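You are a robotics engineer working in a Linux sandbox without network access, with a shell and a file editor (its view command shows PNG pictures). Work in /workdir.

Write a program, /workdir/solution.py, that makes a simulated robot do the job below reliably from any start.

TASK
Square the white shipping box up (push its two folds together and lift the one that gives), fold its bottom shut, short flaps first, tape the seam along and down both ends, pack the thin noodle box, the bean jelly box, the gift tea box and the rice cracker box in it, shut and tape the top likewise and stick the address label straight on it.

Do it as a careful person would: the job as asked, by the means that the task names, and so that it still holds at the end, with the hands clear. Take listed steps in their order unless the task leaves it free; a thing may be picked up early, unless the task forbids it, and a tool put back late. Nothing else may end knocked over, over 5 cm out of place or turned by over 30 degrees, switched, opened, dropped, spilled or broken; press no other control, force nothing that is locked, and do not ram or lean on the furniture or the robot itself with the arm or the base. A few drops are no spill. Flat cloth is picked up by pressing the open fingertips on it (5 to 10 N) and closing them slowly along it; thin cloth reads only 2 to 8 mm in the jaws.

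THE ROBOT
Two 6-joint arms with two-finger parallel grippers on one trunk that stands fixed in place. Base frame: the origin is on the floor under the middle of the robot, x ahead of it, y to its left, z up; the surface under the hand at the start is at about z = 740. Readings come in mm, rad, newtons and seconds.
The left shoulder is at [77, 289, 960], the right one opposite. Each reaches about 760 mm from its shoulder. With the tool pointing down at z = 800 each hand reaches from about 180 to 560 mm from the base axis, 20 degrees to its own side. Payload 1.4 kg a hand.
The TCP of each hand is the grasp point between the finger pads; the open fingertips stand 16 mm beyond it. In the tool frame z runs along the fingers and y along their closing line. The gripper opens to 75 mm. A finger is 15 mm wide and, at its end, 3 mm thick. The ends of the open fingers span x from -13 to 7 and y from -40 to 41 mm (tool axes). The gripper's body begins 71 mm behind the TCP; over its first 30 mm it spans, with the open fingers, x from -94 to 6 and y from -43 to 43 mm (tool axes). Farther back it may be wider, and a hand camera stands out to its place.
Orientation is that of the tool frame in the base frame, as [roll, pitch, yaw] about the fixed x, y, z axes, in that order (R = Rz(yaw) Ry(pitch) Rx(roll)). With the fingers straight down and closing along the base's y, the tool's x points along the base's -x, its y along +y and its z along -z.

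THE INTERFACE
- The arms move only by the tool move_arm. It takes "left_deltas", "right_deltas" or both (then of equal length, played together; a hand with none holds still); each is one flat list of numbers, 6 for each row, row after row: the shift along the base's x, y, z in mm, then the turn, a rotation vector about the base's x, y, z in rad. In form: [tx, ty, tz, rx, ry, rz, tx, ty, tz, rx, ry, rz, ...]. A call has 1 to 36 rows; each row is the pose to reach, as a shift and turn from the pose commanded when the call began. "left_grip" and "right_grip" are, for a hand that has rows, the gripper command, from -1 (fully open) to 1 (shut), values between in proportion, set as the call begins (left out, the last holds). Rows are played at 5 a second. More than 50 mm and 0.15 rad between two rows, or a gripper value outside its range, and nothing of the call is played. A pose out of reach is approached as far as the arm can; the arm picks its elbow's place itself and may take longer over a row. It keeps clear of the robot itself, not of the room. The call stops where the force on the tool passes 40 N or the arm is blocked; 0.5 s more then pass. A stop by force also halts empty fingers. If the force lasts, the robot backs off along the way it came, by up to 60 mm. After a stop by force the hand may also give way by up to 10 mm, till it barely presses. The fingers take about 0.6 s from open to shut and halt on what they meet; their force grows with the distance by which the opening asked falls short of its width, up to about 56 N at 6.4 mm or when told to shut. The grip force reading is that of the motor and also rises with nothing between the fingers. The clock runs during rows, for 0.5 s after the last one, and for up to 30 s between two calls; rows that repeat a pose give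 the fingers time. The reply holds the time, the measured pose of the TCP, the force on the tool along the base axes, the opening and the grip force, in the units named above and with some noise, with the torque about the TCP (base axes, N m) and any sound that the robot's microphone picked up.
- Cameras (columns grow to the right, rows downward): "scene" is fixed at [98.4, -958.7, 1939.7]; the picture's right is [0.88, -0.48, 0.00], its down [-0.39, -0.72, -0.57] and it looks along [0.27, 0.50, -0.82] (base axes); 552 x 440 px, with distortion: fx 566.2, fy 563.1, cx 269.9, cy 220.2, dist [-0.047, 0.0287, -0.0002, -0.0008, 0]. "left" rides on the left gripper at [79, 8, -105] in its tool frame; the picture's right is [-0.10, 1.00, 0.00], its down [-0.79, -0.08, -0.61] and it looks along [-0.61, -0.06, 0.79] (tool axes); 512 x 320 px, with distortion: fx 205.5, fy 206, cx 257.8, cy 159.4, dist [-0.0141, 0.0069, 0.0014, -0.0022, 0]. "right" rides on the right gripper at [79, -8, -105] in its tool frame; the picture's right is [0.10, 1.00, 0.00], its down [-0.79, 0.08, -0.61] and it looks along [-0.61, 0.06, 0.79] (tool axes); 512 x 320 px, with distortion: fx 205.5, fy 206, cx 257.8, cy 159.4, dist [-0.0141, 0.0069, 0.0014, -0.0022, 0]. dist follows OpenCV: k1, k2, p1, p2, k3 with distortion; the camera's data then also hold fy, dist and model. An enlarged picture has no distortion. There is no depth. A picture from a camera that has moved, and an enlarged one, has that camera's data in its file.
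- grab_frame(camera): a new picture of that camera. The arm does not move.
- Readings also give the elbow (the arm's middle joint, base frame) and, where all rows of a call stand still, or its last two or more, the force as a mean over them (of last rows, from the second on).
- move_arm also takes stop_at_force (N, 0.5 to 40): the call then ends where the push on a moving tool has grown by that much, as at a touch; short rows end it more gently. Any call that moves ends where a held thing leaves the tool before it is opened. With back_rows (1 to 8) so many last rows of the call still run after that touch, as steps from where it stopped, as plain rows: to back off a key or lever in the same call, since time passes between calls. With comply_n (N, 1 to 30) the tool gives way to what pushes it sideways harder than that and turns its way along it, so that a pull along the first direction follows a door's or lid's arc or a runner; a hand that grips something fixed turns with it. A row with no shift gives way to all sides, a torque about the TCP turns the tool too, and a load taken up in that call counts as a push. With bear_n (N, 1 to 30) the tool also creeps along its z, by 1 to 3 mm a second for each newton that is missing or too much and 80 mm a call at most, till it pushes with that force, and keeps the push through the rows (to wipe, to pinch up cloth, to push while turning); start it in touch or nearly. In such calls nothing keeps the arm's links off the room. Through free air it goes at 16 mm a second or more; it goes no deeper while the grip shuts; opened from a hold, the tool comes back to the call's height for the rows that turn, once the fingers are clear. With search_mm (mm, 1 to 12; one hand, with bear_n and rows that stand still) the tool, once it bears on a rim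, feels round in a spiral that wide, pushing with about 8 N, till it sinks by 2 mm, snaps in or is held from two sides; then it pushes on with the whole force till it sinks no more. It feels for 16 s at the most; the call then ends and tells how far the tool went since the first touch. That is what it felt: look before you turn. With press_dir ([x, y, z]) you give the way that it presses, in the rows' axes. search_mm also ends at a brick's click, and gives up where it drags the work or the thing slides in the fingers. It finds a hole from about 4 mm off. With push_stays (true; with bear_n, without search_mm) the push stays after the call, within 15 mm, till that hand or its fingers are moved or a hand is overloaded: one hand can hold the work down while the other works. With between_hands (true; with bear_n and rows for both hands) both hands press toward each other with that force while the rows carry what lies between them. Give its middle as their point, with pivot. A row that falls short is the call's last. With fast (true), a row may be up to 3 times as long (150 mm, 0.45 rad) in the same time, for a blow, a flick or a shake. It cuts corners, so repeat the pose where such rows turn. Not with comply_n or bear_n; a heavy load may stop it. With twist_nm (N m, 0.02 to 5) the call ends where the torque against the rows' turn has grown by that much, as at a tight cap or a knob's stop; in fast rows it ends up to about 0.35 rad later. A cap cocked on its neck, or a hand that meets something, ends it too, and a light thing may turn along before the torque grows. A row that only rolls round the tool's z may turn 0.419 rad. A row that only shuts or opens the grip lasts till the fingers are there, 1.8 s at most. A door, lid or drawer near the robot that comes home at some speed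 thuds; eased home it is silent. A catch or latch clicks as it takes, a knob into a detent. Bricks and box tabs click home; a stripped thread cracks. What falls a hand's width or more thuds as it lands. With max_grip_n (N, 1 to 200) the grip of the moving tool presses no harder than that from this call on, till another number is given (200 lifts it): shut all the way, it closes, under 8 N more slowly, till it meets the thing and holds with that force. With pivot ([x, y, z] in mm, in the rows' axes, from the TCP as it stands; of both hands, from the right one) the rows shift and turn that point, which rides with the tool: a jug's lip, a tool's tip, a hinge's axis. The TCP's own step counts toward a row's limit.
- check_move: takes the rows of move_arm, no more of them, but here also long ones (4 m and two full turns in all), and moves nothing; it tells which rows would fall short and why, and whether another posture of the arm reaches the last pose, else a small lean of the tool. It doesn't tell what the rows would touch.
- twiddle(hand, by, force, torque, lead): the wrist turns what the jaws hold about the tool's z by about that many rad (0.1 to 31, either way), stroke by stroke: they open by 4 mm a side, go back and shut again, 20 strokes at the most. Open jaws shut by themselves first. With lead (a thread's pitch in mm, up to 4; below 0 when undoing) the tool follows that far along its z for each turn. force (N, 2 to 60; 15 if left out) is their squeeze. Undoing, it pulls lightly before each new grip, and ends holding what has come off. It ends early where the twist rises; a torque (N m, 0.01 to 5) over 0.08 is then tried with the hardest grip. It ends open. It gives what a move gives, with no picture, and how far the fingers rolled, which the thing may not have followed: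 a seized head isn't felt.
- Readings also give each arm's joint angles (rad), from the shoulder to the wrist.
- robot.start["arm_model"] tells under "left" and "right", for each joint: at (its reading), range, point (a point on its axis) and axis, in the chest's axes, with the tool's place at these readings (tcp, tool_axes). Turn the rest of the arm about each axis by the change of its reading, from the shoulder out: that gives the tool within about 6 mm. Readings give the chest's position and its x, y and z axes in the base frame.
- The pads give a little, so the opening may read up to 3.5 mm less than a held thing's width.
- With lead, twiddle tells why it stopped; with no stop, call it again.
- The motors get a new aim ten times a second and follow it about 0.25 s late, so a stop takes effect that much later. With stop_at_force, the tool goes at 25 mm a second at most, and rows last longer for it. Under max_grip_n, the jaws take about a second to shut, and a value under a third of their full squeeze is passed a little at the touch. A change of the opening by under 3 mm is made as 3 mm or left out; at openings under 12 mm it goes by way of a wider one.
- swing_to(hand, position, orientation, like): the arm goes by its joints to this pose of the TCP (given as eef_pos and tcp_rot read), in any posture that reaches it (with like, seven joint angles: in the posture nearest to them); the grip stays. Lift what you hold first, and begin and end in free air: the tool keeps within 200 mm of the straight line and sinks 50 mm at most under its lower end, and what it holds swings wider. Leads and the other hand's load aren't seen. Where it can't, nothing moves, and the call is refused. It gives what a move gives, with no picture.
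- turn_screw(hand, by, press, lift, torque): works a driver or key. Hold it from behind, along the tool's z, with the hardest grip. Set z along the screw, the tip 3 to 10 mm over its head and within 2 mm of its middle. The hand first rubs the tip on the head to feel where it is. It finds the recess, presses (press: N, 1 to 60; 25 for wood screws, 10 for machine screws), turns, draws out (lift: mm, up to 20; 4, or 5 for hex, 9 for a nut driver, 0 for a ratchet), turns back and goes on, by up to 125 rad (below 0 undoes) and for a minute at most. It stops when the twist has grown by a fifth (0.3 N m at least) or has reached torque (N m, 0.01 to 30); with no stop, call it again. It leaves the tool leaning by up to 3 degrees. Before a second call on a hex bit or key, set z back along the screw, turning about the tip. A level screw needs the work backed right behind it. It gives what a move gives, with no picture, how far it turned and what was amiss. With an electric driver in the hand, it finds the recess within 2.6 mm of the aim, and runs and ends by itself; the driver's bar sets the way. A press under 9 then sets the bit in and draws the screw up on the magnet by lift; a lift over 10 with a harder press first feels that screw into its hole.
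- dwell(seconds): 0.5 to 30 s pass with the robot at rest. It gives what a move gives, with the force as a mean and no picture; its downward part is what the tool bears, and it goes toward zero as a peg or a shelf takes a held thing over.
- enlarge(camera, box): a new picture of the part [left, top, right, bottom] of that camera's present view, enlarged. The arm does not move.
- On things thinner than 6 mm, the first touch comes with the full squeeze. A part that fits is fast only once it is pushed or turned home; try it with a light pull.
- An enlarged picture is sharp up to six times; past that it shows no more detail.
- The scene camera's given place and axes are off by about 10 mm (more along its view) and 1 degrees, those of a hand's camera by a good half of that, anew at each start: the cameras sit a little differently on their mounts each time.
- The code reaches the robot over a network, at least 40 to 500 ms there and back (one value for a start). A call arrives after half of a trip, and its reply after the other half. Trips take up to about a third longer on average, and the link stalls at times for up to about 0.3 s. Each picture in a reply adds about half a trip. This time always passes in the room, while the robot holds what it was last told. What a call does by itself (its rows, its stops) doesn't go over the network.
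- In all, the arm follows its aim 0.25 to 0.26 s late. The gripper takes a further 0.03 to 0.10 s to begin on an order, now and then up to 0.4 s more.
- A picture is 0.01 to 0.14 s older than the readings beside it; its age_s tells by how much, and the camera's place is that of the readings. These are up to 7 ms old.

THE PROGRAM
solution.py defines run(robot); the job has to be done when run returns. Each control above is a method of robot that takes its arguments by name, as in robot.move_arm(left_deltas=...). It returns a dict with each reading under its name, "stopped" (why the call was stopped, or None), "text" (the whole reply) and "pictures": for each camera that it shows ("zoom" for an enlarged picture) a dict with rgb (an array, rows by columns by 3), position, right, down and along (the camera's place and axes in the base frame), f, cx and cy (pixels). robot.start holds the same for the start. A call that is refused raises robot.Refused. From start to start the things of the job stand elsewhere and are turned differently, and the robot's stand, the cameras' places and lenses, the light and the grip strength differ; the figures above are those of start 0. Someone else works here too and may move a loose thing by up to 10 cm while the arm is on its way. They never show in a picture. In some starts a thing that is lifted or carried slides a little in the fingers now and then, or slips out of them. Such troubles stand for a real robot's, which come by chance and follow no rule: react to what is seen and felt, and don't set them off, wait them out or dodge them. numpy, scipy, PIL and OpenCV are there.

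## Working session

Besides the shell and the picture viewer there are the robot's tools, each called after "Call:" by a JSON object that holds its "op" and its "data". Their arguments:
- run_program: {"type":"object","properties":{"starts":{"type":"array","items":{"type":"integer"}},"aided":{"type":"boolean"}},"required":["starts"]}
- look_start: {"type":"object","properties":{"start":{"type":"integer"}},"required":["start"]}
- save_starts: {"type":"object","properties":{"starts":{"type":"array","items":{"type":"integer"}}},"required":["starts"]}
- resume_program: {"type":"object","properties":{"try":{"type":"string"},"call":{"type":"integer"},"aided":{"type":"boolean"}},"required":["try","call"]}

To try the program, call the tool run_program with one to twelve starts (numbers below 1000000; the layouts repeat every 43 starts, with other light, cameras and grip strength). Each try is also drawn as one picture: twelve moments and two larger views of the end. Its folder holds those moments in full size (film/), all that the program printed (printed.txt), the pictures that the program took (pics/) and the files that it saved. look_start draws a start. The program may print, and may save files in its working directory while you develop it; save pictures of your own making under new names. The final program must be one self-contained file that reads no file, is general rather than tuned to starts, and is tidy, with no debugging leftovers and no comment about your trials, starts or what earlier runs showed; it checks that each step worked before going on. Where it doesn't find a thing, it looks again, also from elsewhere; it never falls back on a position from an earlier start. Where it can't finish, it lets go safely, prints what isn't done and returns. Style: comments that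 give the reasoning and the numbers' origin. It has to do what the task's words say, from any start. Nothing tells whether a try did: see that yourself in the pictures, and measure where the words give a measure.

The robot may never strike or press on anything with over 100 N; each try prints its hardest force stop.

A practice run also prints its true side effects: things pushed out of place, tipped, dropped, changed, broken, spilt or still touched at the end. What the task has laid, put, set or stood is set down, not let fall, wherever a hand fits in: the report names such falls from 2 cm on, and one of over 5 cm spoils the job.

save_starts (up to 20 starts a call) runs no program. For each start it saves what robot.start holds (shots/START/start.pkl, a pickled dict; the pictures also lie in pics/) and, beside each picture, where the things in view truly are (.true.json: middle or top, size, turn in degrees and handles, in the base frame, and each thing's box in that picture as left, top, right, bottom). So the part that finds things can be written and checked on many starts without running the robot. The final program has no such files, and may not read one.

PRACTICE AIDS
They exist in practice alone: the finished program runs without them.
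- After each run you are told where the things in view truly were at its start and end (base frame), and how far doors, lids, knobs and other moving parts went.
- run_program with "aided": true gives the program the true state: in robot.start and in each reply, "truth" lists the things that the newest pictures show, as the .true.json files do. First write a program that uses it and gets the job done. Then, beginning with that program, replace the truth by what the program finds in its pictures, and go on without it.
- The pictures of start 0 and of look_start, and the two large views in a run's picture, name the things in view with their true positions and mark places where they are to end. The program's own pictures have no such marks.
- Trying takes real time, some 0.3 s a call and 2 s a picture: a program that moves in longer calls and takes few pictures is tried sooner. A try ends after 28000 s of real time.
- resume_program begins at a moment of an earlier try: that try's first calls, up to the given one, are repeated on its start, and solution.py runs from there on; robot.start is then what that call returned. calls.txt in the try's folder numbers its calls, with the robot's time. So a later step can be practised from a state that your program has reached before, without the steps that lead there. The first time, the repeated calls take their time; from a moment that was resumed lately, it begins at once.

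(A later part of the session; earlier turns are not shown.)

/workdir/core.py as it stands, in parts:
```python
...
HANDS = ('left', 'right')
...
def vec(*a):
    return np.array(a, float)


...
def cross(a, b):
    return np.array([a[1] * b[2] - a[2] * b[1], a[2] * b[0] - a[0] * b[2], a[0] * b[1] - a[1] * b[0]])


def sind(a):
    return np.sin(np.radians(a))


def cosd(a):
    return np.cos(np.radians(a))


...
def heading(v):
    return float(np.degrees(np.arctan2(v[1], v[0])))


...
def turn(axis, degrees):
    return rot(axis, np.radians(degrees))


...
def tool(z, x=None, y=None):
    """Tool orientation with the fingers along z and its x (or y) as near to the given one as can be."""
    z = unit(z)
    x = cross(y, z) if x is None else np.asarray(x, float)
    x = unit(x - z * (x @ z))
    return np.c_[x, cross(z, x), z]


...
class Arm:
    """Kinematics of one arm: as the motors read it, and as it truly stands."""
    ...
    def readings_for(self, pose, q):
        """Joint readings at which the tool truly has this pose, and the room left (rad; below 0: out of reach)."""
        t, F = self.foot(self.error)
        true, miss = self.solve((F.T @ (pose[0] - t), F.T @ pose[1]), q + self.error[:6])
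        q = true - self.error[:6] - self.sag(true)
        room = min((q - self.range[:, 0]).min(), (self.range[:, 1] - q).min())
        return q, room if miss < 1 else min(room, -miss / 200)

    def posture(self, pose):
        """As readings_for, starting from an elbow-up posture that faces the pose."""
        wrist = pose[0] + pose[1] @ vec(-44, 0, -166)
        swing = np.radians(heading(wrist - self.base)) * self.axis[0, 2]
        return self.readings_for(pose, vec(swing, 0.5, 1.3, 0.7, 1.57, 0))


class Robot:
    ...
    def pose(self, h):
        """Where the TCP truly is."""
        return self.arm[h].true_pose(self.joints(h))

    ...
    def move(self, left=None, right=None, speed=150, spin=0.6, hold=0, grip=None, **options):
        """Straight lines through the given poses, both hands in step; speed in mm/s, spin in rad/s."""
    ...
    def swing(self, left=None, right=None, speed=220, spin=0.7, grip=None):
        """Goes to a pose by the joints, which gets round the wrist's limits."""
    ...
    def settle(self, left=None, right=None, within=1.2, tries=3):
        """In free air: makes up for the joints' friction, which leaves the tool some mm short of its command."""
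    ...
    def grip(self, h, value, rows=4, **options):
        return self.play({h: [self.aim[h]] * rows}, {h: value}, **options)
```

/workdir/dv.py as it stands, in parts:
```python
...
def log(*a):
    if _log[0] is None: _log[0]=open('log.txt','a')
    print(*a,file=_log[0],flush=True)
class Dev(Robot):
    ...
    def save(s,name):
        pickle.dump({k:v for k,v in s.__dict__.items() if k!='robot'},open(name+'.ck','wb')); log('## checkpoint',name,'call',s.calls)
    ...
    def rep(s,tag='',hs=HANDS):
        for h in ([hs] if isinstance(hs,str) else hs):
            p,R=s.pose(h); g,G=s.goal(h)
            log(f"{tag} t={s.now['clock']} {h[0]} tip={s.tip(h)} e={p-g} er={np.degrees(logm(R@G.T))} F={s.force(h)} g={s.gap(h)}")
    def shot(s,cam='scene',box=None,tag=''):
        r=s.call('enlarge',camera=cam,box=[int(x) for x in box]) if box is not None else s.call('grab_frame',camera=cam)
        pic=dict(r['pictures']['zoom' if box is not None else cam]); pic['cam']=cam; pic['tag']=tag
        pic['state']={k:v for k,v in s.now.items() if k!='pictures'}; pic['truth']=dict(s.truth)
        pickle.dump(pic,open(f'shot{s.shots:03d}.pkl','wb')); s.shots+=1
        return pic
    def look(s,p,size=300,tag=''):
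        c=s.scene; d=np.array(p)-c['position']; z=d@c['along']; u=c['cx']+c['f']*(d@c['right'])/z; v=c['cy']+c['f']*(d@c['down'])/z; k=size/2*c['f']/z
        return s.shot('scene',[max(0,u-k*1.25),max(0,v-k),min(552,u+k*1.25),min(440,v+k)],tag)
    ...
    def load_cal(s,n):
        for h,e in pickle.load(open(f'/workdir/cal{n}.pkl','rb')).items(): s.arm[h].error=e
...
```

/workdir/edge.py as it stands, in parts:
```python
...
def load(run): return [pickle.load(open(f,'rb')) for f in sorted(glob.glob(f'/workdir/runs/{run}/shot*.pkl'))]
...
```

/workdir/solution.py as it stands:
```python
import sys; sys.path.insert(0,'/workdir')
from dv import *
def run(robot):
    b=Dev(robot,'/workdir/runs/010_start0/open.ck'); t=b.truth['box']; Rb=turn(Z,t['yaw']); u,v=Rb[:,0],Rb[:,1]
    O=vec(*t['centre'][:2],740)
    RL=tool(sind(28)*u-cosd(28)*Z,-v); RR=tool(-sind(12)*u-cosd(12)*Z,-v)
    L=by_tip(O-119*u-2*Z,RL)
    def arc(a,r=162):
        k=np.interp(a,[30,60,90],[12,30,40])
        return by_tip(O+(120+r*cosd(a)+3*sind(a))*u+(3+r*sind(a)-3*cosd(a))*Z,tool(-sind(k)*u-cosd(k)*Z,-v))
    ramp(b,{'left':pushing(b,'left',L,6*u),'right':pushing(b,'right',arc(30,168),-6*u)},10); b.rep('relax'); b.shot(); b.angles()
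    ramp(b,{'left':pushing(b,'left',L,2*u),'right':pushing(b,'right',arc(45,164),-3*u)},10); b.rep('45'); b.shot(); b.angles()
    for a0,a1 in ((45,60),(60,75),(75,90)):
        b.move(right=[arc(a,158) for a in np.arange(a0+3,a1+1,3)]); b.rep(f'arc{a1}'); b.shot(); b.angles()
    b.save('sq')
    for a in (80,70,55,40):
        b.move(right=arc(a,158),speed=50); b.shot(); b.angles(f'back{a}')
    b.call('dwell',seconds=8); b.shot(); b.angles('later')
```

View /workdir/v/a.png

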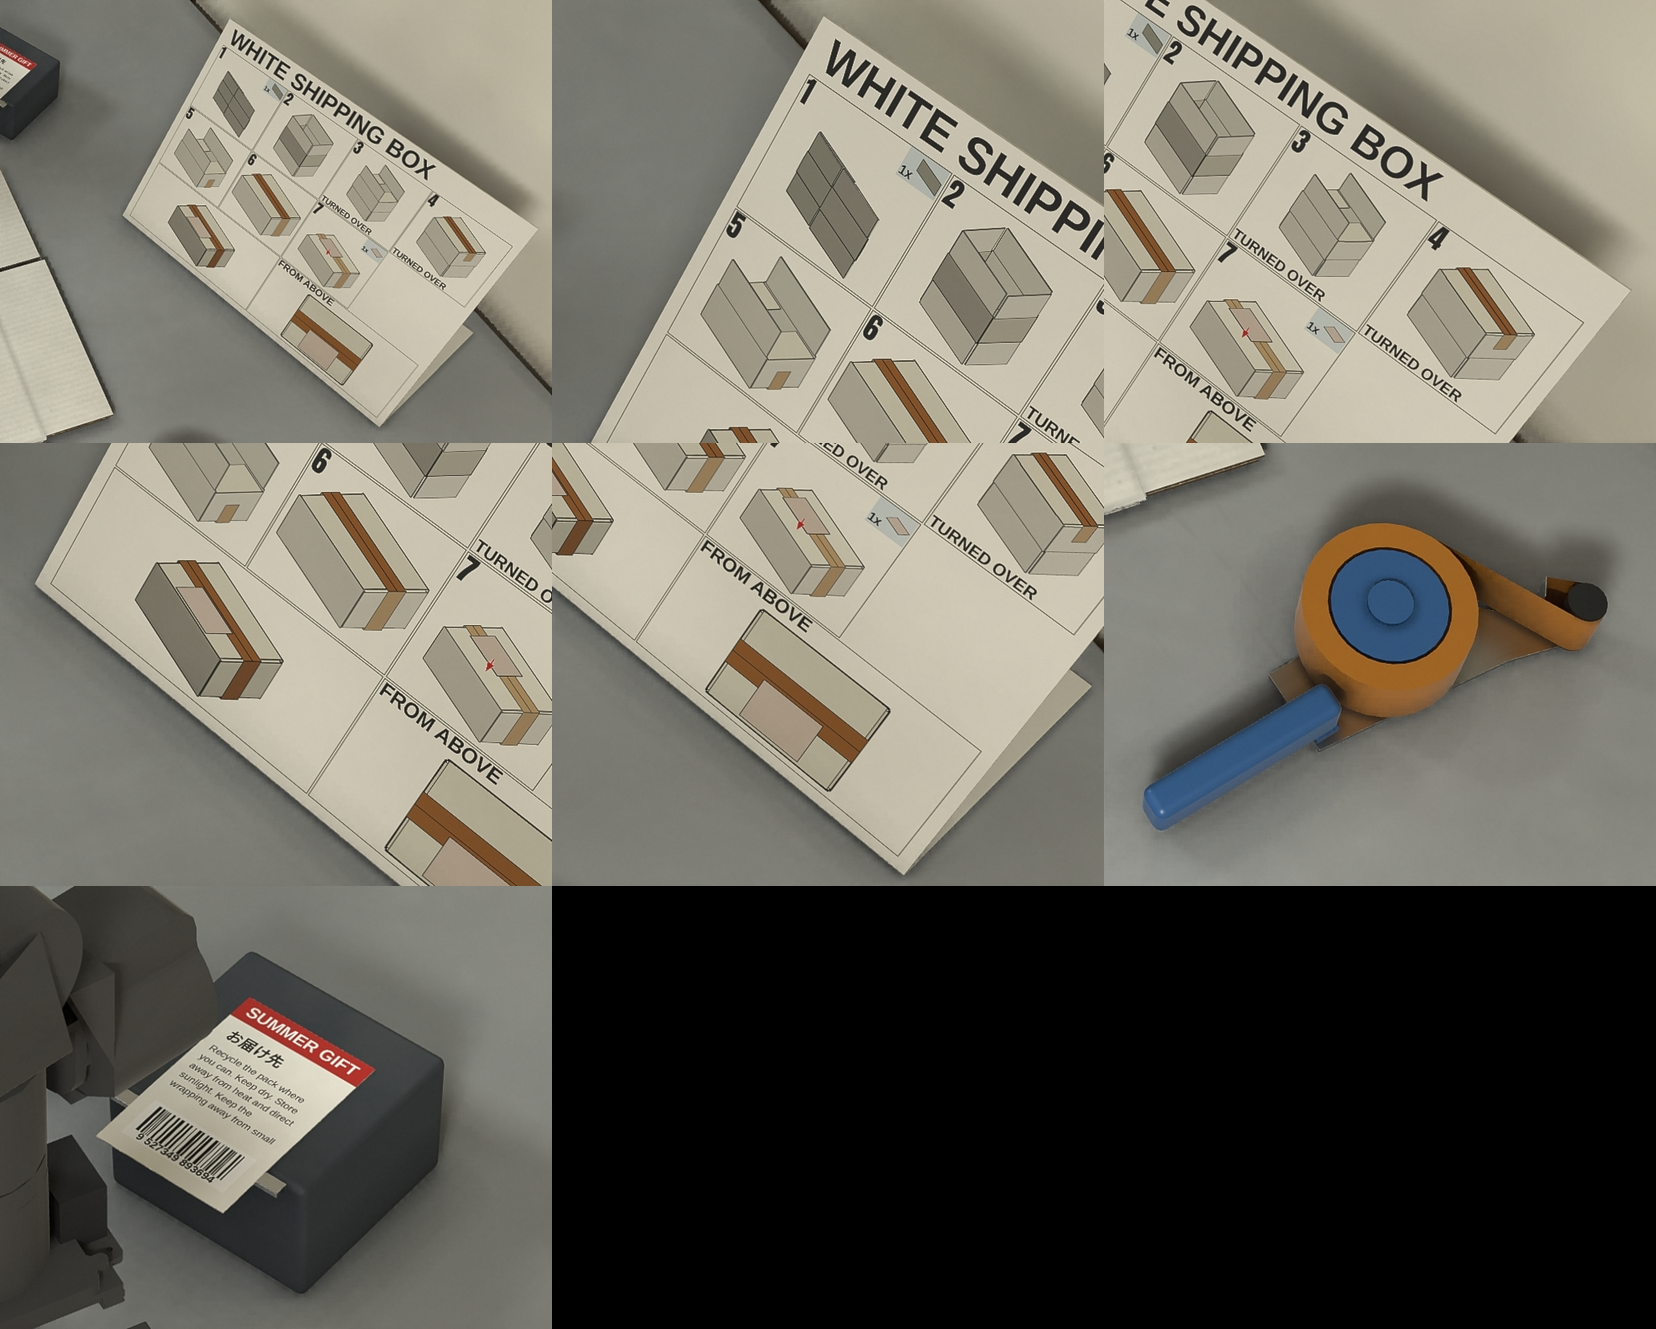

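```bash
cd /workdir && python3 -c "
import json,glob
d=json.load(open('/workdir/shots/0/pics/000_scene.true.json'))
for t in d['things']: print(t)
print()
for n in range(20):
    T={}
    for f in glob.glob(f'shots/{n}/pics/*.true.json'):
        for t in json.load(open(f))['things']: T[t['name']]=t
    g=T.get('blue tape gun'); b=T.get('white shipping box'); l=T.get('address label')
    f=lambda t:(t.get('centre',t.get('top'))[:2],t['yaw']) if t else None
    print(n,'gun',f(g),'box',f(b),'label',f(l))
" | cut -c1-260
```

```text
{'name': 'white shipping box', 'centre': [407.0, -203.0, 742.0], 'size': [240.0, 101.0, 4.0], 'yaw': -99.0, 'tilt': 0, 'foot_top_z': [740.0, 743.0]}
{'name': 'thin noodle box', 'centre': [559.0, 148.0, 754.0], 'size': [140.0, 48.0, 28.0], 'yaw': -15.0, 'tilt': 0, 'foot_top_z': [740.0, 768.0]}
{'name': 'white shipping box inside', 'top': [363.0, -196.0, 828.0], 'size': [228.0, 158.0], 'yaw': -99.0}
{'name': 'bean jelly box', 'centre': [393.0, -26.0, 755.0], 'size': [130.0, 40.0, 30.0], 'yaw': -8.0, 'tilt': 0, 'foot_top_z': [740.0, 770.0], 'box': [185, 170, 215, 192]}
{'name': 'gift tea box', 'centre': [407.0, 55.0, 760.0], 'size': [100.0, 52.0, 40.0], 'yaw': -1.0, 'tilt': 0, 'foot_top_z': [740.0, 780.0], 'box': [182, 138, 214, 171]}
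{'name': 'rice cracker box', 'centre': [396.0, 154.0, 760.0], 'size': [90.0, 54.0, 40.0], 'yaw': -90.0, 'tilt': 0, 'foot_top_z': [740.0, 780.0], 'box': [176, 131, 201, 150]}
{'name': 'address label', 'centre': [597.0, -10.0, 815.0], 'size': [76.0, 114.0, 0.0], 'yaw': -67.0, 'tilt': 0, 'foot_top_z': [814.0, 816.0], 'box': [250, 114, 297, 150]}
{'name': 'white shipping box left bottom flap', 'centre': [324.0, -154.0, 749.0], 'handles': [[286.0, -175.0, 750.0]], 'moves': 'turns', 'axis': [-0.16, -0.99, 0.03], 'pivot': [367.0, -161.0, 749.0], 'now': 0.0, 'shut_open': [90.0, 0.0], 'box': [184, 194, 231,
{'name': 'white shipping box front bottom flap', 'centre': [315.0, -188.0, 742.0], 'handles': [[287.0, -144.0, 742.0]], 'moves': 'turns', 'axis': [0.16, 0.99, 0.0], 'pivot': [357.0, -195.0, 742.0], 'now': 0.0, 'shut_open': [90.0, 0.0], 'box': [182, 204, 230, 2
{'name': 'white shipping box left wall', 'centre': [413.0, -168.0, 749.0], 'moves': 'turns', 'axis': [-0.99, 0.16, 0.0], 'pivot': [399.0, -252.0, 750.0], 'now': 2.0, 'shut_open': [90.0, 0.0], 'box': [214, 184, 267, 243]}
{'name': 'white shipping box back bottom flap', 'centre': [287.0, -355.0, 752.0], 'handles': [[247.0, -388.0, 752.0]], 'moves': 'turns', 'axis': [-0.16, -0.99, 0.0], 'pivot': [330.0, -362.0, 752.0], 'now': 0.0, 'shut_open': [90.0, 0.0], 'box': [198, 244, 260, 
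{'name': 'white shipping box back wall', 'centre': [380.0, -371.0, 752.0], 'moves': 'turns', 'axis': [-0.99, 0.16, 0.0], 'pivot': [360.0, -489.0, 750.0], 'now': 178.0, 'shut_open': [90.0, 0.0], 'box': [230, 232, 303, 327]}
{'name': 'white shipping box left top flap', 'centre': [502.0, -183.0, 749.0], 'handles': [[536.0, -188.0, 749.0]], 'moves': 'turns', 'axis': [0.16, 0.99, -0.03], 'pivot': [459.0, -176.0, 749.0], 'now': 0.0, 'shut_open': [90.0, 0.0], 'box': [248, 177, 298, 232
{'name': 'white shipping box front top flap', 'centre': [500.0, -218.0, 742.0], 'handles': [[534.0, -224.0, 742.0]], 'moves': 'turns', 'axis': [-0.16, -0.99, 0.0], 'pivot': [457.0, -211.0, 742.0], 'now': 0.0, 'shut_open': [90.0, 0.0], 'box': [269, 178, 300, 23
{'name': 'white shipping box right bottom flap', 'centre': [285.0, -391.0, 745.0], 'handles': [[256.0, -358.0, 744.0]], 'moves': 'turns', 'axis': [0.16, 0.99, -0.03], 'pivot': [328.0, -398.0, 745.0], 'now': -0.0, 'shut_open': [90.0, 0.0], 'box': [226, 326, 260
{'name': 'white shipping box right wall', 'centre': [374.0, -405.0, 745.0], 'moves': 'turns', 'axis': [-0.99, 0.16, 0.0], 'pivot': [388.0, -321.0, 743.0], 'now': 2.0, 'shut_open': [90.0, 0.0], 'box': [262, 315, 300, 327]}

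0 gun None box ([407.0, -203.0], -99.0) label ([597.0, -10.0], -67.0)
1 gun None box ([440.0, -65.0], -90.0) label ([575.0, 150.0], -90.0)
2 gun None box ([353.0, -236.0], -79.0) label ([554.0, 1.0], -76.0)
3 gun None box None label ([529.0, 90.0], -110.0)
4 gun None box ([461.0, -236.0], -78.0) label ([675.0, -54.0], -74.0)
5 gun None box None label ([641.0, 10.0], -116.0)
6 gun None box ([429.0, -125.0], -85.0) label ([593.0, 104.0], -96.0)
7 gun None box ([457.0, -307.0], -68.0) label ([617.0, -22.0], -90.0)
8 gun None box ([447.0, -252.0], -108.0) label ([562.0, 60.0], -107.0)
9 gun None box None label ([575.0, 29.0], -121.0)
10 gun None box ([349.0, -160.0], -60.0) label ([513.0, 51.0], -97.0)
11 gun None box ([307.0, -112.0], -90.0) label ([513.0, 44.0], -78.0)
12 gun None box ([405.0, -116.0], -90.0) label ([497.0, 94.0], -77.0)
13 gun None box ([394.0, -205.0], -109.0) label ([527.0, 42.0], -77.0)
14 gun None box None label ([678.0, -18.0], -63.0)
15 gun None box ([366.0, -122.0], -72.0) label ([632.0, 54.0], -66.0)
16 gun None box ([476.0, -47.0], -89.0) label ([651.0, 160.0], -109.0)
17 gun None box ([440.0, -165.0], -90.0) label ([575.0, 50.0], -90.0)
18 gun None box ([419.0, -82.0], -101.0) label ([561.0, 116.0], -90.0)
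19 gun None box ([493.0, -170.0], -84.0) label ([607.0, 39.0], -87.0)
```

```bash
cd /workdir && cat runs/010_start0/solution.py; cat runs/009_start0/solution.py; cat runs/010_start0/log.txt | cut -c1-200
```

```text
import sys; sys.path.insert(0,'/workdir')
from dv import *
def run(robot):
    b=Dev(robot,'/workdir/runs/009_start0/on.ck'); t=b.truth['box']; Rb=turn(Z,t['yaw']); u,v=Rb[:,0],Rb[:,1]
    O=vec(*t['centre'][:2],740)
    RL=tool(sind(28)*u-cosd(28)*Z,-v); RR=tool(-sind(35)*u-cosd(35)*Z,-v)
    L=by_tip(O-119*u-2*Z,RL); R=by_tip(O+289*u+1*Z,RR)
    ramp(b,{'left':pushing(b,'left',L,8*u),'right':pushing(b,'right',R,-8*u)},8)
    d=cosd(10)*u+sind(10)*Z; RR=tool(-sind(12)*u-cosd(12)*Z,-v); R=by_tip(O-120*u+409*d+1*Z,RR)
    for F in (8,14,18,22,25,28,31):
        ramp(b,{'left':pushing(b,'left',L,F*u),'right':pushing(b,'right',R,-F*d)},8); b.rep(f'F{F}'); b.shot(); b.angles(); log(b.truth['box left wall']['now'])
        if b.truth['box left wall']['now']>15: break
    b.shot('right'); b.shot('left'); b.save('open')
import sys; sys.path.insert(0,'/workdir')
from dv import *
KP=vec(80,80,80,12,12,12)
def pushing(b,h,pose,F):
    """joint command that holds pose while the tip pushes with F"""
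    q=b.arm[h].readings_for(pose,b.joints(h))[0]; p,R,P,A=b.arm[h].chain(q)
    return q+np.cross(A,p+TIP*R[:,2]-P)@F/1000/KP
def ramp(b,qs,n):
    return b.play({h:[b.aim[h]+(q-b.aim[h])*(i+1)/n for i in range(n)] for h,q in qs.items()})
def run(robot):
    b=Dev(robot); b.load_cal(0); t=b.truth['box']; Rb=turn(Z,t['yaw']); u,v=Rb[:,0],Rb[:,1]
    O=vec(*t['centre'][:2],740)
    RL=tool(sind(28)*u-cosd(28)*Z,-v); RR=tool(-sind(35)*u-cosd(35)*Z,-v)
    b.swing(left=by_tip(O-132*u+80*Z,RL),right=by_tip(O+305*u+80*Z,RR),grip={'left':1,'right':1})
    b.move(left=by_tip(O-130*u+20*Z,RL),right=by_tip(O+305*u+20*Z,RR))
    b.move(left=by_tip(O-128*u-3*Z,RL),right=by_tip(O+300*u+0*Z,RR),speed=30)
    L=by_tip(O-119*u+0*Z,RL); R=by_tip(O+289*u+1*Z,RR)
    b.move(left=L,right=R,speed=30); b.rep('on'); b.save('on')
    for F in (8,14,20,24,28,32,36):
        ramp(b,{'left':pushing(b,'left',L,F*u),'right':pushing(b,'right',R,-F*u)},8); b.rep(f'F{F}'); b.shot(); b.angles()
        if b.truth['box left wall']['now']>15: break
    b.shot('right'); b.shot('left')
F8 t=11.2 l tip=[425.9 -88.  741.6] e=[  9.1  35.7 -15.4] er=[6.5 0.5 2.2] F=[-0.9  9.2  0.3] g=0.0
F8 t=11.2 r tip=[ 360.7 -482.6  807.5] e=[  1.2 -36.7  -5.3] er=[-7.1 -1.2  0.6] F=[ 0.7 -8.1 -0.1] g=0.0
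   ang  backB=0 backT=0 backW=178 frontB=0 frontT=0 leftB=0 leftT=0 leftW=2 rightB=-0 ('box', [407.0, -203.0, 761.0], -99.0, 9)
2.0
F14 t=13.8 l tip=[425.4 -90.  742.6] e=[ 17.7  60.  -30.2] er=[11.8  0.6  4.4] F=[ 7.4  9.1 -1.1] g=0.0
F14 t=13.8 r tip=[ 364.4 -481.   809. ] e=[  7.6 -61.9  -7. ] er=[-13.1  -3.4   1.5] F=[ -0.2 -14.    1.7] g=0.0
   ang  backB=0 backT=0 backW=178 frontB=0 frontT=0 leftB=0 leftT=0 leftW=2 rightB=-0 ('box', [408.0, -203.0, 761.0], -99.0, 9)
2.0
F18 t=16.4 l tip=[425.1 -90.8 742.7] e=[ 24.6  75.9 -41.4] er=[15.3  0.4  6.1] F=[ 0.6 18.1 -0.4] g=0.0
F18 t=16.4 r tip=[ 364.1 -480.1  808.6] e=[  9.4 -78.3 -10.7] er=[-16.8  -4.5   2.3] F=[ -3.  -17.1   1.7] g=0.0
   ang  backB=0 backT=0 backW=178 frontB=-0 frontT=-0 leftB=0 leftT=0 leftW=2 rightB=-0 ('box', [408.0, -203.0, 761.0], -99.0, 9)
2.0
F22 t=19.1 l tip=[424.5 -91.9 742.6] e=[ 32.3  90.7 -53.2] er=[18.7  0.5  7.6] F=[ 4.9 18.6  0.2] g=0.0
F22 t=19.1 r tip=[ 365.2 -479.2  808.2] e=[ 12.5 -94.2 -15.3] er=[-20.5  -6.1   3.2] F=[ -0.6 -23.3   1.9] g=0.0
   ang  backB=0 backT=0 backW=178 frontB=-0 frontT=-0 leftB=0 leftT=0 leftW=2 rightB=-0 ('box', [408.0, -203.0, 761.0], -99.0, 9)
2.0
F25 t=21.8 l tip=[424.  -93.1 742.8] e=[ 38.5 101.  -62.2] er=[20.8  0.1  9. ] F=[-5.9 26.1  0.7] g=0.0
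F25 t=21.8 r tip=[ 365.  -478.1  807.9] e=[  14.  -105.3  -19.2] er=[-23.2  -7.1   4. ] F=[ -5.2 -19.6   3.2] g=0.0
   ang  backB=0 backT=0 backW=178 frontB=-0 frontT=-0 leftB=0 leftT=0 leftW=2 rightB=-0 ('box', [408.0, -203.0, 761.0], -99.0, 9)
2.0
F28 t=24.5 l tip=[424.4 -94.2 743.9] e=[ 46.1 110.7 -70.4] er=[23.4  0.  10.6] F=[ 7.4 22.6  0.9] g=0.0
F28 t=24.5 r tip=[ 365.6 -476.7  807.4] e=[  16.1 -115.8  -23.8] er=[-25.7  -8.1   4.8] F=[ -6.8 -23.6   4.7] g=0.0
   ang  backB=0 backT=0 backW=178 frontB=-0 frontT=-0 leftB=0 leftT=0 leftW=2 rightB=-0 ('box', [408.0, -203.0, 761.0], -99.0, 9)
2.0
F31 t=27.1 l tip=[423.6 -97.4 743.8] e=[ 53.  117.9 -80. ] er=[25.8 -0.5 12. ] F=[ 9.2 23.1 -0.2] g=0.0
F31 t=27.1 r tip=[ 363.5 -464.8  818.5] e=[  15.7 -115.8  -17.3] er=[-26.7  -8.5   5.1] F=[ -3.9 -23.3   8. ] g=0.0
   ang  backB=-0 backT=-0 backW=151 frontT=0 leftB=-0 leftT=-0 leftW=29 rightB=-0 rightW=29 ('box', [407.0, -207.0, 742.0], -99.0, 0)
29.3
## checkpoint open call 21
```

```bash
cd /workdir && cat > off.py <<'EOF'
"""offline arms for reach checks"""
from core import *
import pickle
np.set_printoptions(precision=2,suppress=True,linewidth=200)
S=pickle.load(open('/workdir/shots/0/start.pkl','rb'))
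ARM={h:Arm(S['arm_model'][h],np.array(S['chest position'])) for h in HANDS}
EOF
python3 -c "
from off import *
print(ARM['right'].range.T)
print(ARM['right'].point, ARM['right'].axis, ARM['right'].at)
u=vec(cosd(-99),sind(-99),0); v=cross(Z,u); O=vec(407,-203,740)
for a in (0,20,30):
  for zz in (25,117,203):
    for uu,lean in ((270,0),(150,0),(70,-40),(70,50)):
        gx=-cosd(lean)*Z-sind(lean)*u; gz=-v; gy=cross(gz,gx)
        R=tool(sind(a)*gx-cosd(a)*gz,y=gy)
        p=O+uu*u+zz*Z+(-55-141.5)*gx+(32.5)*gy
        q,room=ARM['right'].posture((p,R)); print(a,zz,uu,lean,p.round(),q,round(room,2))
"
```

```text
[[-2.58 -1.54  0.03 -1.54  0.03 -2.06]
 [ 3.02  2.06  3.05  1.54  3.11  2.06]]
[[  60.1 -300.2  918.9]
 [  79.4 -294.9  959.8]
 [ 133.9 -280.1 1217.7]
 [ 376.6 -214.2 1197.9]
 [ 414.8 -203.9 1124. ]
 [ 376.7 -214.  1088.6]] [[ 0.    0.    1.  ]
 [-0.26  0.97  0.  ]
 [-0.26  0.97  0.  ]
 [-0.26  0.97  0.  ]
 [-0.97 -0.26 -0.  ]
 [-0.    0.01 -1.  ]] [0.27 0.22 1.67 1.25 1.56 0.26]
0 25 270 0 [ 360. -502.  962.] [-0.96  0.74  2.82 -1.85  0.72  2.36] -0.73
0 25 150 0 [ 378. -383.  962.] [-1.46  1.74  3.36 -1.84  0.13  2.36] -1.27
0 25 70 -40 [ 412. -172.  936.] [ 0.6   0.78  2.86 -1.85  2.32  2.36] -0.41
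0 25 70 50 [ 369. -441.  866.] [-2.38  2.36  3.36 -1.83  1.74 -2.36] -3.4
0 117 270 0 [ 360. -502. 1054.] [-0.94  0.07  2.84 -1.35  0.79  2.36] -0.8
0 117 150 0 [ 378. -383. 1054.] [-0.39 -0.19  3.07 -1.32  1.33  2.36] -0.8
0 117 70 -40 [ 412. -172. 1028.] [ 0.6   0.08  2.86 -1.38  2.33  2.36] -0.3
0 117 70 50 [ 369. -441.  958.] [-0.5   0.82  3.27 -1.84  1.22 -2.27] -1.04
0 203 270 0 [ 360. -502. 1140.] [-0.94 -0.34  2.66 -0.77  0.79  2.36] -0.8
0 203 150 0 [ 378. -383. 1140.] [-0.39 -0.69  2.82 -0.57  1.33  2.36] -0.8
0 203 70 -40 [ 412. -172. 1114.] [ 0.6  -0.35  2.68 -0.78  2.33  2.36] -0.3
0 203 70 50 [ 369. -441. 1044.] [-0.5  -0.33  3.01 -1.13  1.23 -2.27] -0.21
20 25 270 0 [ 360. -502.  962.] [-0.94  0.01  2.83 -0.81  0.84  2.36] -0.47
20 25 150 0 [ 378. -383.  962.] [-0.39 -0.17  3.09 -1.    1.35  2.36] -0.72
20 25 70 -40 [ 412. -172.  936.] [ 0.72  0.23  2.75 -0.88  2.62  2.36] -0.55
20 25 70 50 [ 369. -441.  866.] [-0.74  0.87  2.95 -1.85  0.75 -2.36] -0.31
20 117 270 0 [ 360. -502. 1054.] [-0.94 -0.38  2.62 -0.21  0.84  2.36] -0.47
20 117 150 0 [ 378. -383. 1054.] [-0.39 -0.72  2.82 -0.18  1.35  2.36] -0.72
20 117 70 -40 [ 412. -172. 1028.] [ 0.72 -0.19  2.6  -0.31  2.62  2.36] -0.55
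20 117 70 50 [ 369. -441.  958.] [-0.74 -0.01  2.98 -1.08  0.74 -2.36] -0.3
20 203 270 0 [ 360. -502. 1140.] [-0.94 -0.47  2.32  0.18  0.84  2.36] -0.47
20 203 150 0 [ 378. -383. 1140.] [-0.39 -0.77  2.49  0.2   1.35  2.36] -0.72
20 203 70 -40 [ 412. -172. 1114.] [ 0.72 -0.35  2.34  0.11  2.62  2.36] -0.55
20 203 70 50 [ 369. -441. 1044.] [-0.74 -0.51  2.78 -0.38  0.74 -2.36] -0.3
30 25 270 0 [ 360. -502.  962.] [-0.92 -0.17  2.71 -0.31  0.93  2.36] -0.34
30 25 150 0 [ 378. -383.  962.] [-0.39 -0.46  2.95 -0.4   1.37  2.36] -0.68
30 25 70 -40 [ 412. -172.  936.] [ 0.77  0.15  2.54 -0.17  2.66 -2.36] -0.66
30 25 70 50 [ 369. -441.  866.] [-0.81  0.51  2.9  -1.24  0.59 -2.36] -0.38
30 117 270 0 [ 360. -502. 1054.] [-0.92 -0.4   2.45  0.18  0.93  2.36] -0.34
30 117 150 0 [ 378. -383. 1054.] [-0.39 -0.71  2.64  0.16  1.37  2.36] -0.68
30 117 70 -40 [ 412. -172. 1028.] [ 0.77 -0.11  2.35  0.29  2.66 -2.36] -0.65
30 117 70 50 [ 369. -441.  958.] [-0.81 -0.17  2.83 -0.49  0.59 -2.36] -0.38
30 203 270 0 [ 360. -502. 1140.] [-0.92 -0.42  2.12  0.53  0.93  2.36] -0.34
30 203 150 0 [ 378. -383. 1140.] [-0.39 -0.7   2.29  0.49  1.37  2.36] -0.68
30 203 70 -40 [ 412. -172. 1114.] [ 0.81  2.35 -0.27  1.84  2.82 -2.36] -2.67
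30 203 70 50 [ 369. -441. 1044.] [-0.81 -0.46  2.6   0.04  0.59 -2.36] -0.38
```

```bash
cd /workdir && cat > gunreach.py <<'EOF'
from off import *
import sys
def gunpose(c,s,lean,a,gx0=-55,nat=True):
    gx=-cosd(lean)*Z-sind(lean)*s; gz=cross(-Z,s); gy=cross(gz,gx)
    R=tool(sind(a)*gx-cosd(a)*gz,y=gy if nat else -gy)
    return c+(gx0-141.5)*gx+32.5*gy,R
def best(h,pose):
    arm=ARM[h]; wrist=pose[0]+pose[1]@vec(-44,0,-166); sw=np.radians(heading(wrist-arm.base)); out=None
    for q0 in ([sw,0.3,1.3,0.9,0.8,1.2],[sw,0.3,1.3,0.9,2.3,-1.2],[sw,0.3,1.3,0.9,0.8,-1.2],[sw,0.3,1.3,0.9,2.3,1.2]):
        q,room=arm.readings_for(pose,np.array(q0))
        if out is None or room>out[1]: out=q,room
    return out
if __name__=='__main__':
  for a in (0,30):
   for top in (845,931):
    for C in (vec(400,-150,0),vec(450,-280,0),vec(420,-60,0)):
      for hd in (-30,0,20,45,70,180,200,220):
        s=vec(cosd(hd),sind(hd),0); r=[]
        for al,dz,lean in ((132,-50,20),(132,0,20),(0,12,-10),(-132,0,-50),(-132,-50,-60)):
            q,room=best('right',gunpose(C+al*s+(top+dz)*Z,s,lean,a)); r.append(room)
        print(a,top,C[:2],hd,np.array(r), 'OK' if min(r)>0 else '')
EOF
python3 gunreach.py | awk '{print}' | cut -c1-90
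```

```text
0 845 [ 400. -150.] -30 [-0.44 -0.44 -0.62 -0.3  -0.7 ] 
0 845 [ 400. -150.] 0 [-0.3  -0.3  -0.47 -0.11  0.14] 
0 845 [ 400. -150.] 20 [-0.44 -0.44 -1.2  -0.31 -0.02] 
0 845 [ 400. -150.] 45 [-1.23 -1.28 -1.5  -0.58 -0.31] 
0 845 [ 400. -150.] 70 [-0.9  -0.91 -1.71 -1.73 -1.49] 
0 845 [ 400. -150.] 180 [-0.47 -1.62 -1.48 -0.3  -0.3 ] 
0 845 [ 400. -150.] 200 [-0.29 -0.31 -1.27 -0.3  -0.3 ] 
0 845 [ 400. -150.] 220 [-0.02 -0.25 -0.61 -0.21 -0.14] 
0 845 [ 450. -280.] -30 [-0.4  -0.4  -0.6  -0.31 -0.62] 
0 845 [ 450. -280.] 0 [-0.44 -0.43 -1.2  -0.31 -0.07] 
0 845 [ 450. -280.] 20 [-1.19 -1.23 -1.44 -0.52 -0.31] 
0 845 [ 450. -280.] 45 [-1.33 -1.38 -1.67 -1.7  -1.55] 
0 845 [ 450. -280.] 70 [-1.17 -1.17 -1.78 -1.65 -1.4 ] 
0 845 [ 450. -280.] 180 [-0.31 -0.31 -1.35 -0.3  -0.3 ] 
0 845 [ 450. -280.] 200 [-0.06 -0.28 -0.6  -0.21 -0.11] 
0 845 [ 450. -280.] 220 [-0.61 -0.38 -0.61 -0.21 -0.03] 
0 845 [420. -60.] -30 [-0.44 -0.44 -0.62 -0.21 -0.33] 
0 845 [420. -60.] 0 [-0.43 -0.43 -0.61 -0.24 -1.32] 
0 845 [420. -60.] 20 [-0.45 -0.42 -0.84 -0.31 -0.01] 
0 845 [420. -60.] 45 [-0.57 -0.57 -1.37 -0.52 -0.31] 
0 845 [420. -60.] 70 [-1.32 -1.37 -1.59 -1.67 -1.52] 
0 845 [420. -60.] 180 [-1.48 -1.69 -1.57 -0.43 -0.48] 
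0 845 [420. -60.] 200 [-0.43 -0.69 -1.3  -0.37 -0.49] 
0 845 [420. -60.] 220 [-0.29 -0.31 -0.63 -0.31 -0.42] 
0 931 [ 400. -150.] -30 [-0.44 -0.44 -0.62 -0.21 -0.14] 
0 931 [ 400. -150.] 0 [-0.3  -0.3  -0.72 -0.39 -0.19] 
0 931 [ 400. -150.] 20 [-0.44 -0.44 -1.5  -0.58 -0.31] 
0 931 [ 400. -150.] 45 [-1.31 -0.98 -1.71 -2.16 -0.65] 
0 931 [ 400. -150.] 70 [-0.9  -0.91 -1.89 -2.   -1.77] 
0 931 [ 400. -150.] 180 [-1.85 -2.09 -1.71 -0.3  -0.3 ] 
0 931 [ 400. -150.] 200 [-0.43 -0.77 -1.54 -0.3  -0.3 ] 
0 931 [ 400. -150.] 220 [-0.31 -0.49 -0.61 -0.21 -0.14] 
0 931 [ 450. -280.] -30 [-0.4  -0.4  -0.6  -0.21 -0.24] 
0 931 [ 450. -280.] 0 [-0.41 -0.44 -1.67 -0.61 -0.31] 
0 931 [ 450. -280.] 20 [-1.25 -1.27 -1.63 -2.17 -0.58] 
0 931 [ 450. -280.] 45 [-0.83 -0.83 -1.84 -2.02 -1.75] 
0 931 [ 450. -280.] 70 [-1.12 -1.17 -1.97 -1.85 -1.68] 
0 931 [ 450. -280.] 180 [-0.45 -0.79 -1.48 -0.3  -0.3 ] 
0 931 [ 450. -280.] 200 [-0.31 -0.48 -0.6  -0.18 -0.12] 
0 931 [ 450. -280.] 220 [-0.44 -0.44 -0.61 -0.21 -0.03] 
0 931 [420. -60.] -30 [-0.44 -0.44 -0.62 -0.21 -0.03] 
0 931 [420. -60.] 0 [-0.43 -0.43 -0.61 -0.21 -0.15] 
0 931 [420. -60.] 20 [-0.41 -0.4  -0.75 -0.49 -0.31] 
0 931 [420. -60.] 45 [-0.58 -0.58 -1.47 -2.09 -0.56] 
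0 931 [420. -60.] 70 [-1.4  -1.45 -1.78 -1.97 -1.72] 
0 931 [420. -60.] 180 [-1.84 -1.95 -1.76 -0.45 -0.47] 
0 931 [420. -60.] 200 [-1.85 -1.95 -1.5  -0.41 -0.47] 
0 931 [420. -60.] 220 [-0.37 -0.66 -1.33 -0.31 -0.34] 
30 845 [ 400. -150.] -30 [-0.09 -0.09 -0.3  -0.3  -0.3 ] 
30 845 [ 400. -150.] 0 [-0.4  -0.45  0.47  0.22 -0.07] 
30 845 [ 400. -150.] 20 [-0.67 -0.73 -0.2  -0.17  0.16] 
30 845 [ 400. -150.] 45 [-0.64 -0.62 -0.83 -0.31 -0.25] 
30 845 [ 400. -150.] 70 [-1.   -1.08 -1.18 -1.33 -1.29] 
30 845 [ 400. -150.] 180 [-0.31 -0.31 -1.1  -0.73 -0.76] 
30 845 [ 400. -150.] 200 [-0.05 -0.26 -0.68 -0.56 -0.59] 
30 845 [ 400. -150.] 220 [ 0.27  0.01 -0.15 -0.89 -0.44] 
30 845 [ 450. -280.] -30 [-0.31 -0.34  0.22 -0.09 -0.38] 
30 845 [ 450. -280.] 0 [-0.72 -0.77 -0.24 -0.14  0.16] 
30 845 [ 450. -280.] 20 [-0.61 -0.6  -0.77 -0.31 -0.19] 
30 845 [ 450. -280.] 45 [-1.02 -1.09 -1.14 -1.43 -1.34] 
30 845 [ 450. -280.] 70 [-1.09 -1.18 -1.3  -1.32 -1.14] 
30 845 [ 450. -280.] 180 [-0.03 -0.23 -0.63 -0.57 -0.63] 
30 845 [ 450. -280.] 200 [ 0.41  0.16 -0.13 -0.91 -0.46] 
30 845 [ 450. -280.] 220 [-0.3  -0.3   0.06 -0.62 -0.71] 
30 845 [420. -60.] -30 [-0.3 -0.3 -0.3 -0.3 -0.3] 
30 845 [420. -60.] 0 [-0.45 -0.49  0.11 -0.04 -0.95] 
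30 845 [420. -60.] 20 [-0.73 -0.76  0.12  0.29  0.21] 
30 845 [420. -60.] 45 [-0.64 -1.02 -0.73 -0.3  -0.1 ] 
30 845 [420. -60.] 70 [-0.8  -0.78 -1.07 -1.26 -0.99] 
30 845 [420. -60.] 180 [-0.65 -1.21 -1.14 -0.87 -0.92] 
30 845 [420. -60.] 200 [-0.2  -0.31 -0.95 -0.74 -0.8 ] 
30 845 [420. -60.] 220 [ 0.23  0.01 -0.36 -0.62 -0.69] 
30 931 [ 400. -150.] -30 [-0.09 -0.1  -0.3  -0.3  -0.3 ] 
30 931 [ 400. -150.] 0 [-0.5  -0.58  0.13  0.06 -0.31] 
30 931 [ 400. -150.] 20 [-0.78 -0.85 -0.42 -0.4  -0.3 ] 
30 931 [ 400. -150.] 45 [-0.61 -0.6  -1.15 -0.88 -0.37] 
30 931 [ 400. -150.] 70 [-1.14 -1.23 -1.4  -1.6  -1.48] 
30 931 [ 400. -150.] 180 [-0.54 -1.68 -1.31 -0.72 -0.74] 
30 931 [ 400. -150.] 200 [-0.31 -0.47 -0.96 -0.54 -0.57] 
30 931 [ 400. -150.] 220 [-0.16 -0.3  -0.3  -0.39 -0.42] 
30 931 [ 450. -280.] -30 [-0.38 -0.46  0.22 -0.08 -0.18] 
30 931 [ 450. -280.] 0 [-0.82 -0.89 -0.35 -0.32 -0.27] 
30 931 [ 450. -280.] 20 [-0.6  -0.58 -1.07 -0.72 -0.31] 
30 931 [ 450. -280.] 45 [-1.15 -1.23 -1.34 -1.57 -1.52] 
30 931 [ 450. -280.] 70 [-1.24 -1.34 -1.49 -1.49 -1.45] 
30 931 [ 450. -280.] 180 [-0.31 -0.41 -0.67 -0.58 -0.62] 
30 931 [ 450. -280.] 200 [ 0.   -0.2  -0.3  -0.39 -0.46] 
30 931 [ 450. -280.] 220 [-0.3  -0.3   0.06 -0.73 -0.79] 
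30 931 [420. -60.] -30 [-0.3 -0.3 -0.3 -0.3 -0.3] 
30 931 [420. -60.] 0 [-0.52 -0.58  0.11 -0.04  0.02] 
30 931 [420. -60.] 20 [-0.8  -0.87 -0.29  0.08  0.2 ] 
30 931 [420. -60.] 45 [-0.65 -0.66 -0.93 -0.51 -0.31] 
30 931 [420. -60.] 70 [-0.77 -0.77 -1.24 -1.55 -1.41] 
30 931 [420. -60.] 180 [-1.27 -1.45 -1.3  -0.88 -0.92] 
30 931 [420. -60.] 200 [-0.31 -0.71 -1.12 -0.75 -0.79] 
30 931 [420. -60.] 220 [-0.14 -0.3  -0.84 -0.59 -0.66] 
```

```bash
cd /workdir && cat > gr2.py <<'EOF'
from gunreach import *
for a in (0,15,30):
   for top in (845,931):
    for C in (vec(380,-150,0),vec(470,-150,0),vec(450,-300,0),vec(350,-240,0),vec(440,-60,0)):
      for hd in (-110,-90,-70,-50):
        s=vec(cosd(hd),sind(hd),0); r=[]
        for al,dz,lean in ((132,-50,30),(132,0,30),(0,12,-10),(-132,0,-50),(-132,-50,-60)):
            q,room=ARM['right'].posture(gunpose(C+al*s+(top+dz)*Z,s,lean,a,nat=False)); r.append(room)
        if min(r)>-0.1: print(a,top,C[:2],hd,np.array(r), 'OK' if min(r)>0 else '')
EOF
python3 gr2.py
```

```text
0 845 [ 380. -150.] -90 [0.07 0.19 0.43 0.3  0.28] OK
0 845 [ 380. -150.] -70 [0.23 0.47 0.34 0.48 0.27] OK
0 845 [ 380. -150.] -50 [ 0.41  0.41  0.35  0.38 -0.03] 
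0 845 [ 470. -150.] -90 [0.17 0.45 0.65 0.47 0.44] OK
0 845 [ 470. -150.] -70 [0.39 0.57 0.58 0.55 0.33] OK
0 845 [ 470. -150.] -50 [ 0.48  0.48  0.61  0.39 -0.  ] 
0 845 [ 450. -300.] -110 [0.13 0.36 0.5  0.4  0.38] OK
0 845 [ 450. -300.] -90 [0.32 0.53 0.43 0.49 0.25] OK
0 845 [ 450. -300.] -70 [ 0.42  0.42  0.46  0.37 -0.07] 
0 845 [ 350. -240.] -110 [-0.08  0.05  0.34  0.15  0.14] 
0 845 [ 350. -240.] -90 [0.13 0.37 0.25 0.3  0.28] OK
0 845 [ 350. -240.] -70 [0.3  0.34 0.24 0.39 0.02] OK
0 845 [440. -60.] -90 [0.09 0.25 0.67 0.34 0.33] OK
0 845 [440. -60.] -70 [0.26 0.49 0.65 0.57 0.54] OK
0 845 [440. -60.] -50 [0.51 0.65 0.62 0.48 0.22] OK
0 931 [ 380. -150.] -110 [0.12 0.32 0.27 0.12 0.11] OK
0 931 [ 380. -150.] -90 [0.29 0.45 0.73 0.3  0.28] OK
0 931 [ 380. -150.] -70 [0.61 0.61 0.67 0.48 0.45] OK
0 931 [ 380. -150.] -50 [0.41 0.41 0.67 0.6  0.42] OK
0 931 [ 470. -150.] -90 [0.53 0.66 0.92 0.47 0.44] OK
0 931 [ 470. -150.] -70 [0.71 0.73 0.85 0.7  0.61] OK
0 931 [ 470. -150.] -50 [0.48 0.48 0.88 0.66 0.43] OK
0 931 [ 450. -300.] -110 [0.43 0.57 0.79 0.4  0.38] OK
0 931 [ 450. -300.] -90 [0.64 0.64 0.73 0.61 0.55] OK
0 931 [ 450. -300.] -70 [0.42 0.42 0.76 0.57 0.41] OK
0 931 [ 450. -300.] -50 [0.21 0.21 0.47 0.3  0.02] OK
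0 931 [ 350. -240.] -110 [0.17 0.36 0.44 0.15 0.14] OK
0 931 [ 350. -240.] -90 [0.45 0.48 0.6  0.3  0.28] OK
0 931 [ 350. -240.] -70 [0.34 0.34 0.59 0.43 0.39] OK
0 931 [ 350. -240.] -50 [0.19 0.19 0.59 0.36 0.19] OK
0 931 [440. -60.] -90 [0.34 0.49 0.67 0.34 0.33] OK
0 931 [440. -60.] -70 [0.65 0.85 0.92 0.57 0.54] OK
0 931 [440. -60.] -50 [0.65 0.65 0.89 0.84 0.54] OK
15 845 [ 380. -150.] -90 [0.32 0.45 0.71 0.18 0.12] OK
15 845 [ 380. -150.] -70 [0.52 0.52 0.61 0.31 0.24] OK
15 845 [ 380. -150.] -50 [0.35 0.35 0.6  0.47 0.38] OK
15 845 [ 470. -150.] -90 [0.58 0.68 0.91 0.3  0.24] OK
15 845 [ 470. -150.] -70 [0.63 0.63 0.82 0.5  0.43] OK
15 845 [ 470. -150.] -50 [0.41 0.41 0.84 0.68 0.46] OK
15 845 [ 450. -300.] -110 [0.48 0.59 0.77 0.25 0.19] OK
15 845 [ 450. -300.] -90 [0.55 0.55 0.68 0.42 0.35] OK
15 845 [ 450. -300.] -70 [0.36 0.36 0.71 0.59 0.47] OK
15 845 [ 350. -240.] -90 [0.41 0.41 0.53 0.18 0.12] OK
15 845 [ 350. -240.] -70 [0.31 0.31 0.5  0.27 0.2 ] OK
15 845 [ 350. -240.] -50 [0.21 0.21 0.56 0.34 0.24] OK
15 845 [440. -60.] -70 [0.81 0.81 0.91 0.39 0.32] OK
15 845 [440. -60.] -50 [0.56 0.56 0.86 0.62 0.53] OK
15 931 [ 380. -150.] -90 [0.56 0.71 0.75 0.18 0.12] OK
15 931 [ 380. -150.] -70 [0.52 0.52 0.96 0.31 0.24] OK
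15 931 [ 380. -150.] -50 [0.35 0.35 0.96 0.47 0.38] OK
15 931 [ 470. -150.] -90 [0.78 0.9  0.94 0.3  0.24] OK
15 931 [ 470. -150.] -70 [0.63 0.63 1.15 0.5  0.43] OK
15 931 [ 470. -150.] -50 [0.41 0.41 1.13 0.75 0.64] OK
15 931 [ 450. -300.] -110 [0.69 0.77 0.91 0.25 0.19] OK
15 931 [ 450. -300.] -90 [0.55 0.55 1.02 0.42 0.35] OK
15 931 [ 450. -300.] -70 [0.36 0.36 1.05 0.62 0.51] OK
15 931 [ 350. -240.] -90 [0.41 0.41 0.85 0.18 0.12] OK
15 931 [ 350. -240.] -70 [0.31 0.31 0.78 0.27 0.2 ] OK
15 931 [ 350. -240.] -50 [0.21 0.21 0.78 0.34 0.24] OK
15 931 [440. -60.] -70 [0.81 0.81 1.13 0.39 0.32] OK
15 931 [440. -60.] -50 [0.56 0.56 1.18 0.62 0.53] OK
30 845 [ 380. -150.] -70 [0.55 0.55 0.9  0.31 0.21] OK
30 845 [ 380. -150.] -50 [0.45 0.45 0.88 0.39 0.26] OK
30 845 [ 470. -150.] -70 [0.62 0.62 1.13 0.41 0.29] OK
30 845 [ 450. -300.] -90 [0.56 0.56 0.98 0.36 0.25] OK
30 845 [ 450. -300.] -70 [0.45 0.36 0.98 0.49 0.35] OK
30 845 [ 350. -240.] -90 [ 0.49  0.49  0.81  0.12 -0.1 ] 
30 845 [ 350. -240.] -70 [0.43 0.43 0.76 0.3  0.21] OK
30 845 [ 350. -240.] -50 [ 0.22 -0.02  0.81  0.32  0.22] 
30 845 [440. -60.] -50 [0.57 0.57 1.16 0.48 0.36] OK
30 931 [ 380. -150.] -70 [0.55 0.55 0.88 0.31 0.21] OK
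30 931 [ 380. -150.] -50 [0.45 0.14 0.9  0.39 0.26] OK
30 931 [ 470. -150.] -70 [0.62 0.62 0.96 0.41 0.29] OK
30 931 [ 450. -300.] -90 [0.56 0.56 0.94 0.36 0.25] OK
30 931 [ 350. -240.] -70 [0.43 0.29 0.81 0.3  0.21] OK
30 931 [440. -60.] -50 [0.57 0.2  0.97 0.48 0.36] OK
```

```bash
cd /workdir && cat > solution.py <<'EOF'
import sys; sys.path.insert(0,'/workdir')
from dv import *
A=18; GX=-58
def gunpose(c,s,lean):
    gx=-cosd(lean)*Z-sind(lean)*s; gz=cross(-Z,s); gy=cross(gz,gx)
    R=tool(sind(A)*gx-cosd(A)*gz,x=gx)
    return c+(GX-141.5)*gx+32.5*gy,R
def run(robot):
    b=Dev(robot); b.load_cal(0); t=b.truth['box']; Rb=turn(Z,t['yaw']); u,v=Rb[:,0],Rb[:,1]
    O=vec(*t['centre'][:2],740)
    b.look((460,-657,769),400); g=b.truth['blue tape gun']; log(g)
    G=turn(Z,g['yaw']); c=vec(*g['centre']); p=c+G@vec(GX,-18,0)
    R=turn(Z,6)@tool(sind(A)*G[:,0]-cosd(A)*Z,x=G[:,0])
    log(b.arm['right'].posture((p,R)), b.arm['right'].readings_for((p,R),vec(-1,.8,1.3,.7,1.57,2)), b.arm['right'].readings_for((p,R),vec(-1,.8,1.3,.7,1.57,-2)))
    b.swing(right=(p+90*Z,R),grip={'right':-0.7})
    b.move(right=(p+40*Z,R)); b.settle(right=(p+40*Z,R)); b.move(right=(p+2*Z,R),speed=50); b.rep('at','right'); b.shot('right')
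    b.grip('right',1,6); b.rep('gripped','right'); b.look(c,400); log(b.truth['blue tape gun'])
    b.move(right=(p+120*Z,R),speed=80,hold=3); b.rep('lifted','right'); b.look(c+120*Z,400); log(b.truth['blue tape gun'])
    b.swing(right=gunpose(O+300*u+80*v+150*Z,u,0)); b.rep('work','right'); b.shot(); b.look(O+300*u+80*v+200*Z,450); log(b.truth['blue tape gun']); b.shot('right')
    b.save('gun')
EOF
```

```text
(no output)
```

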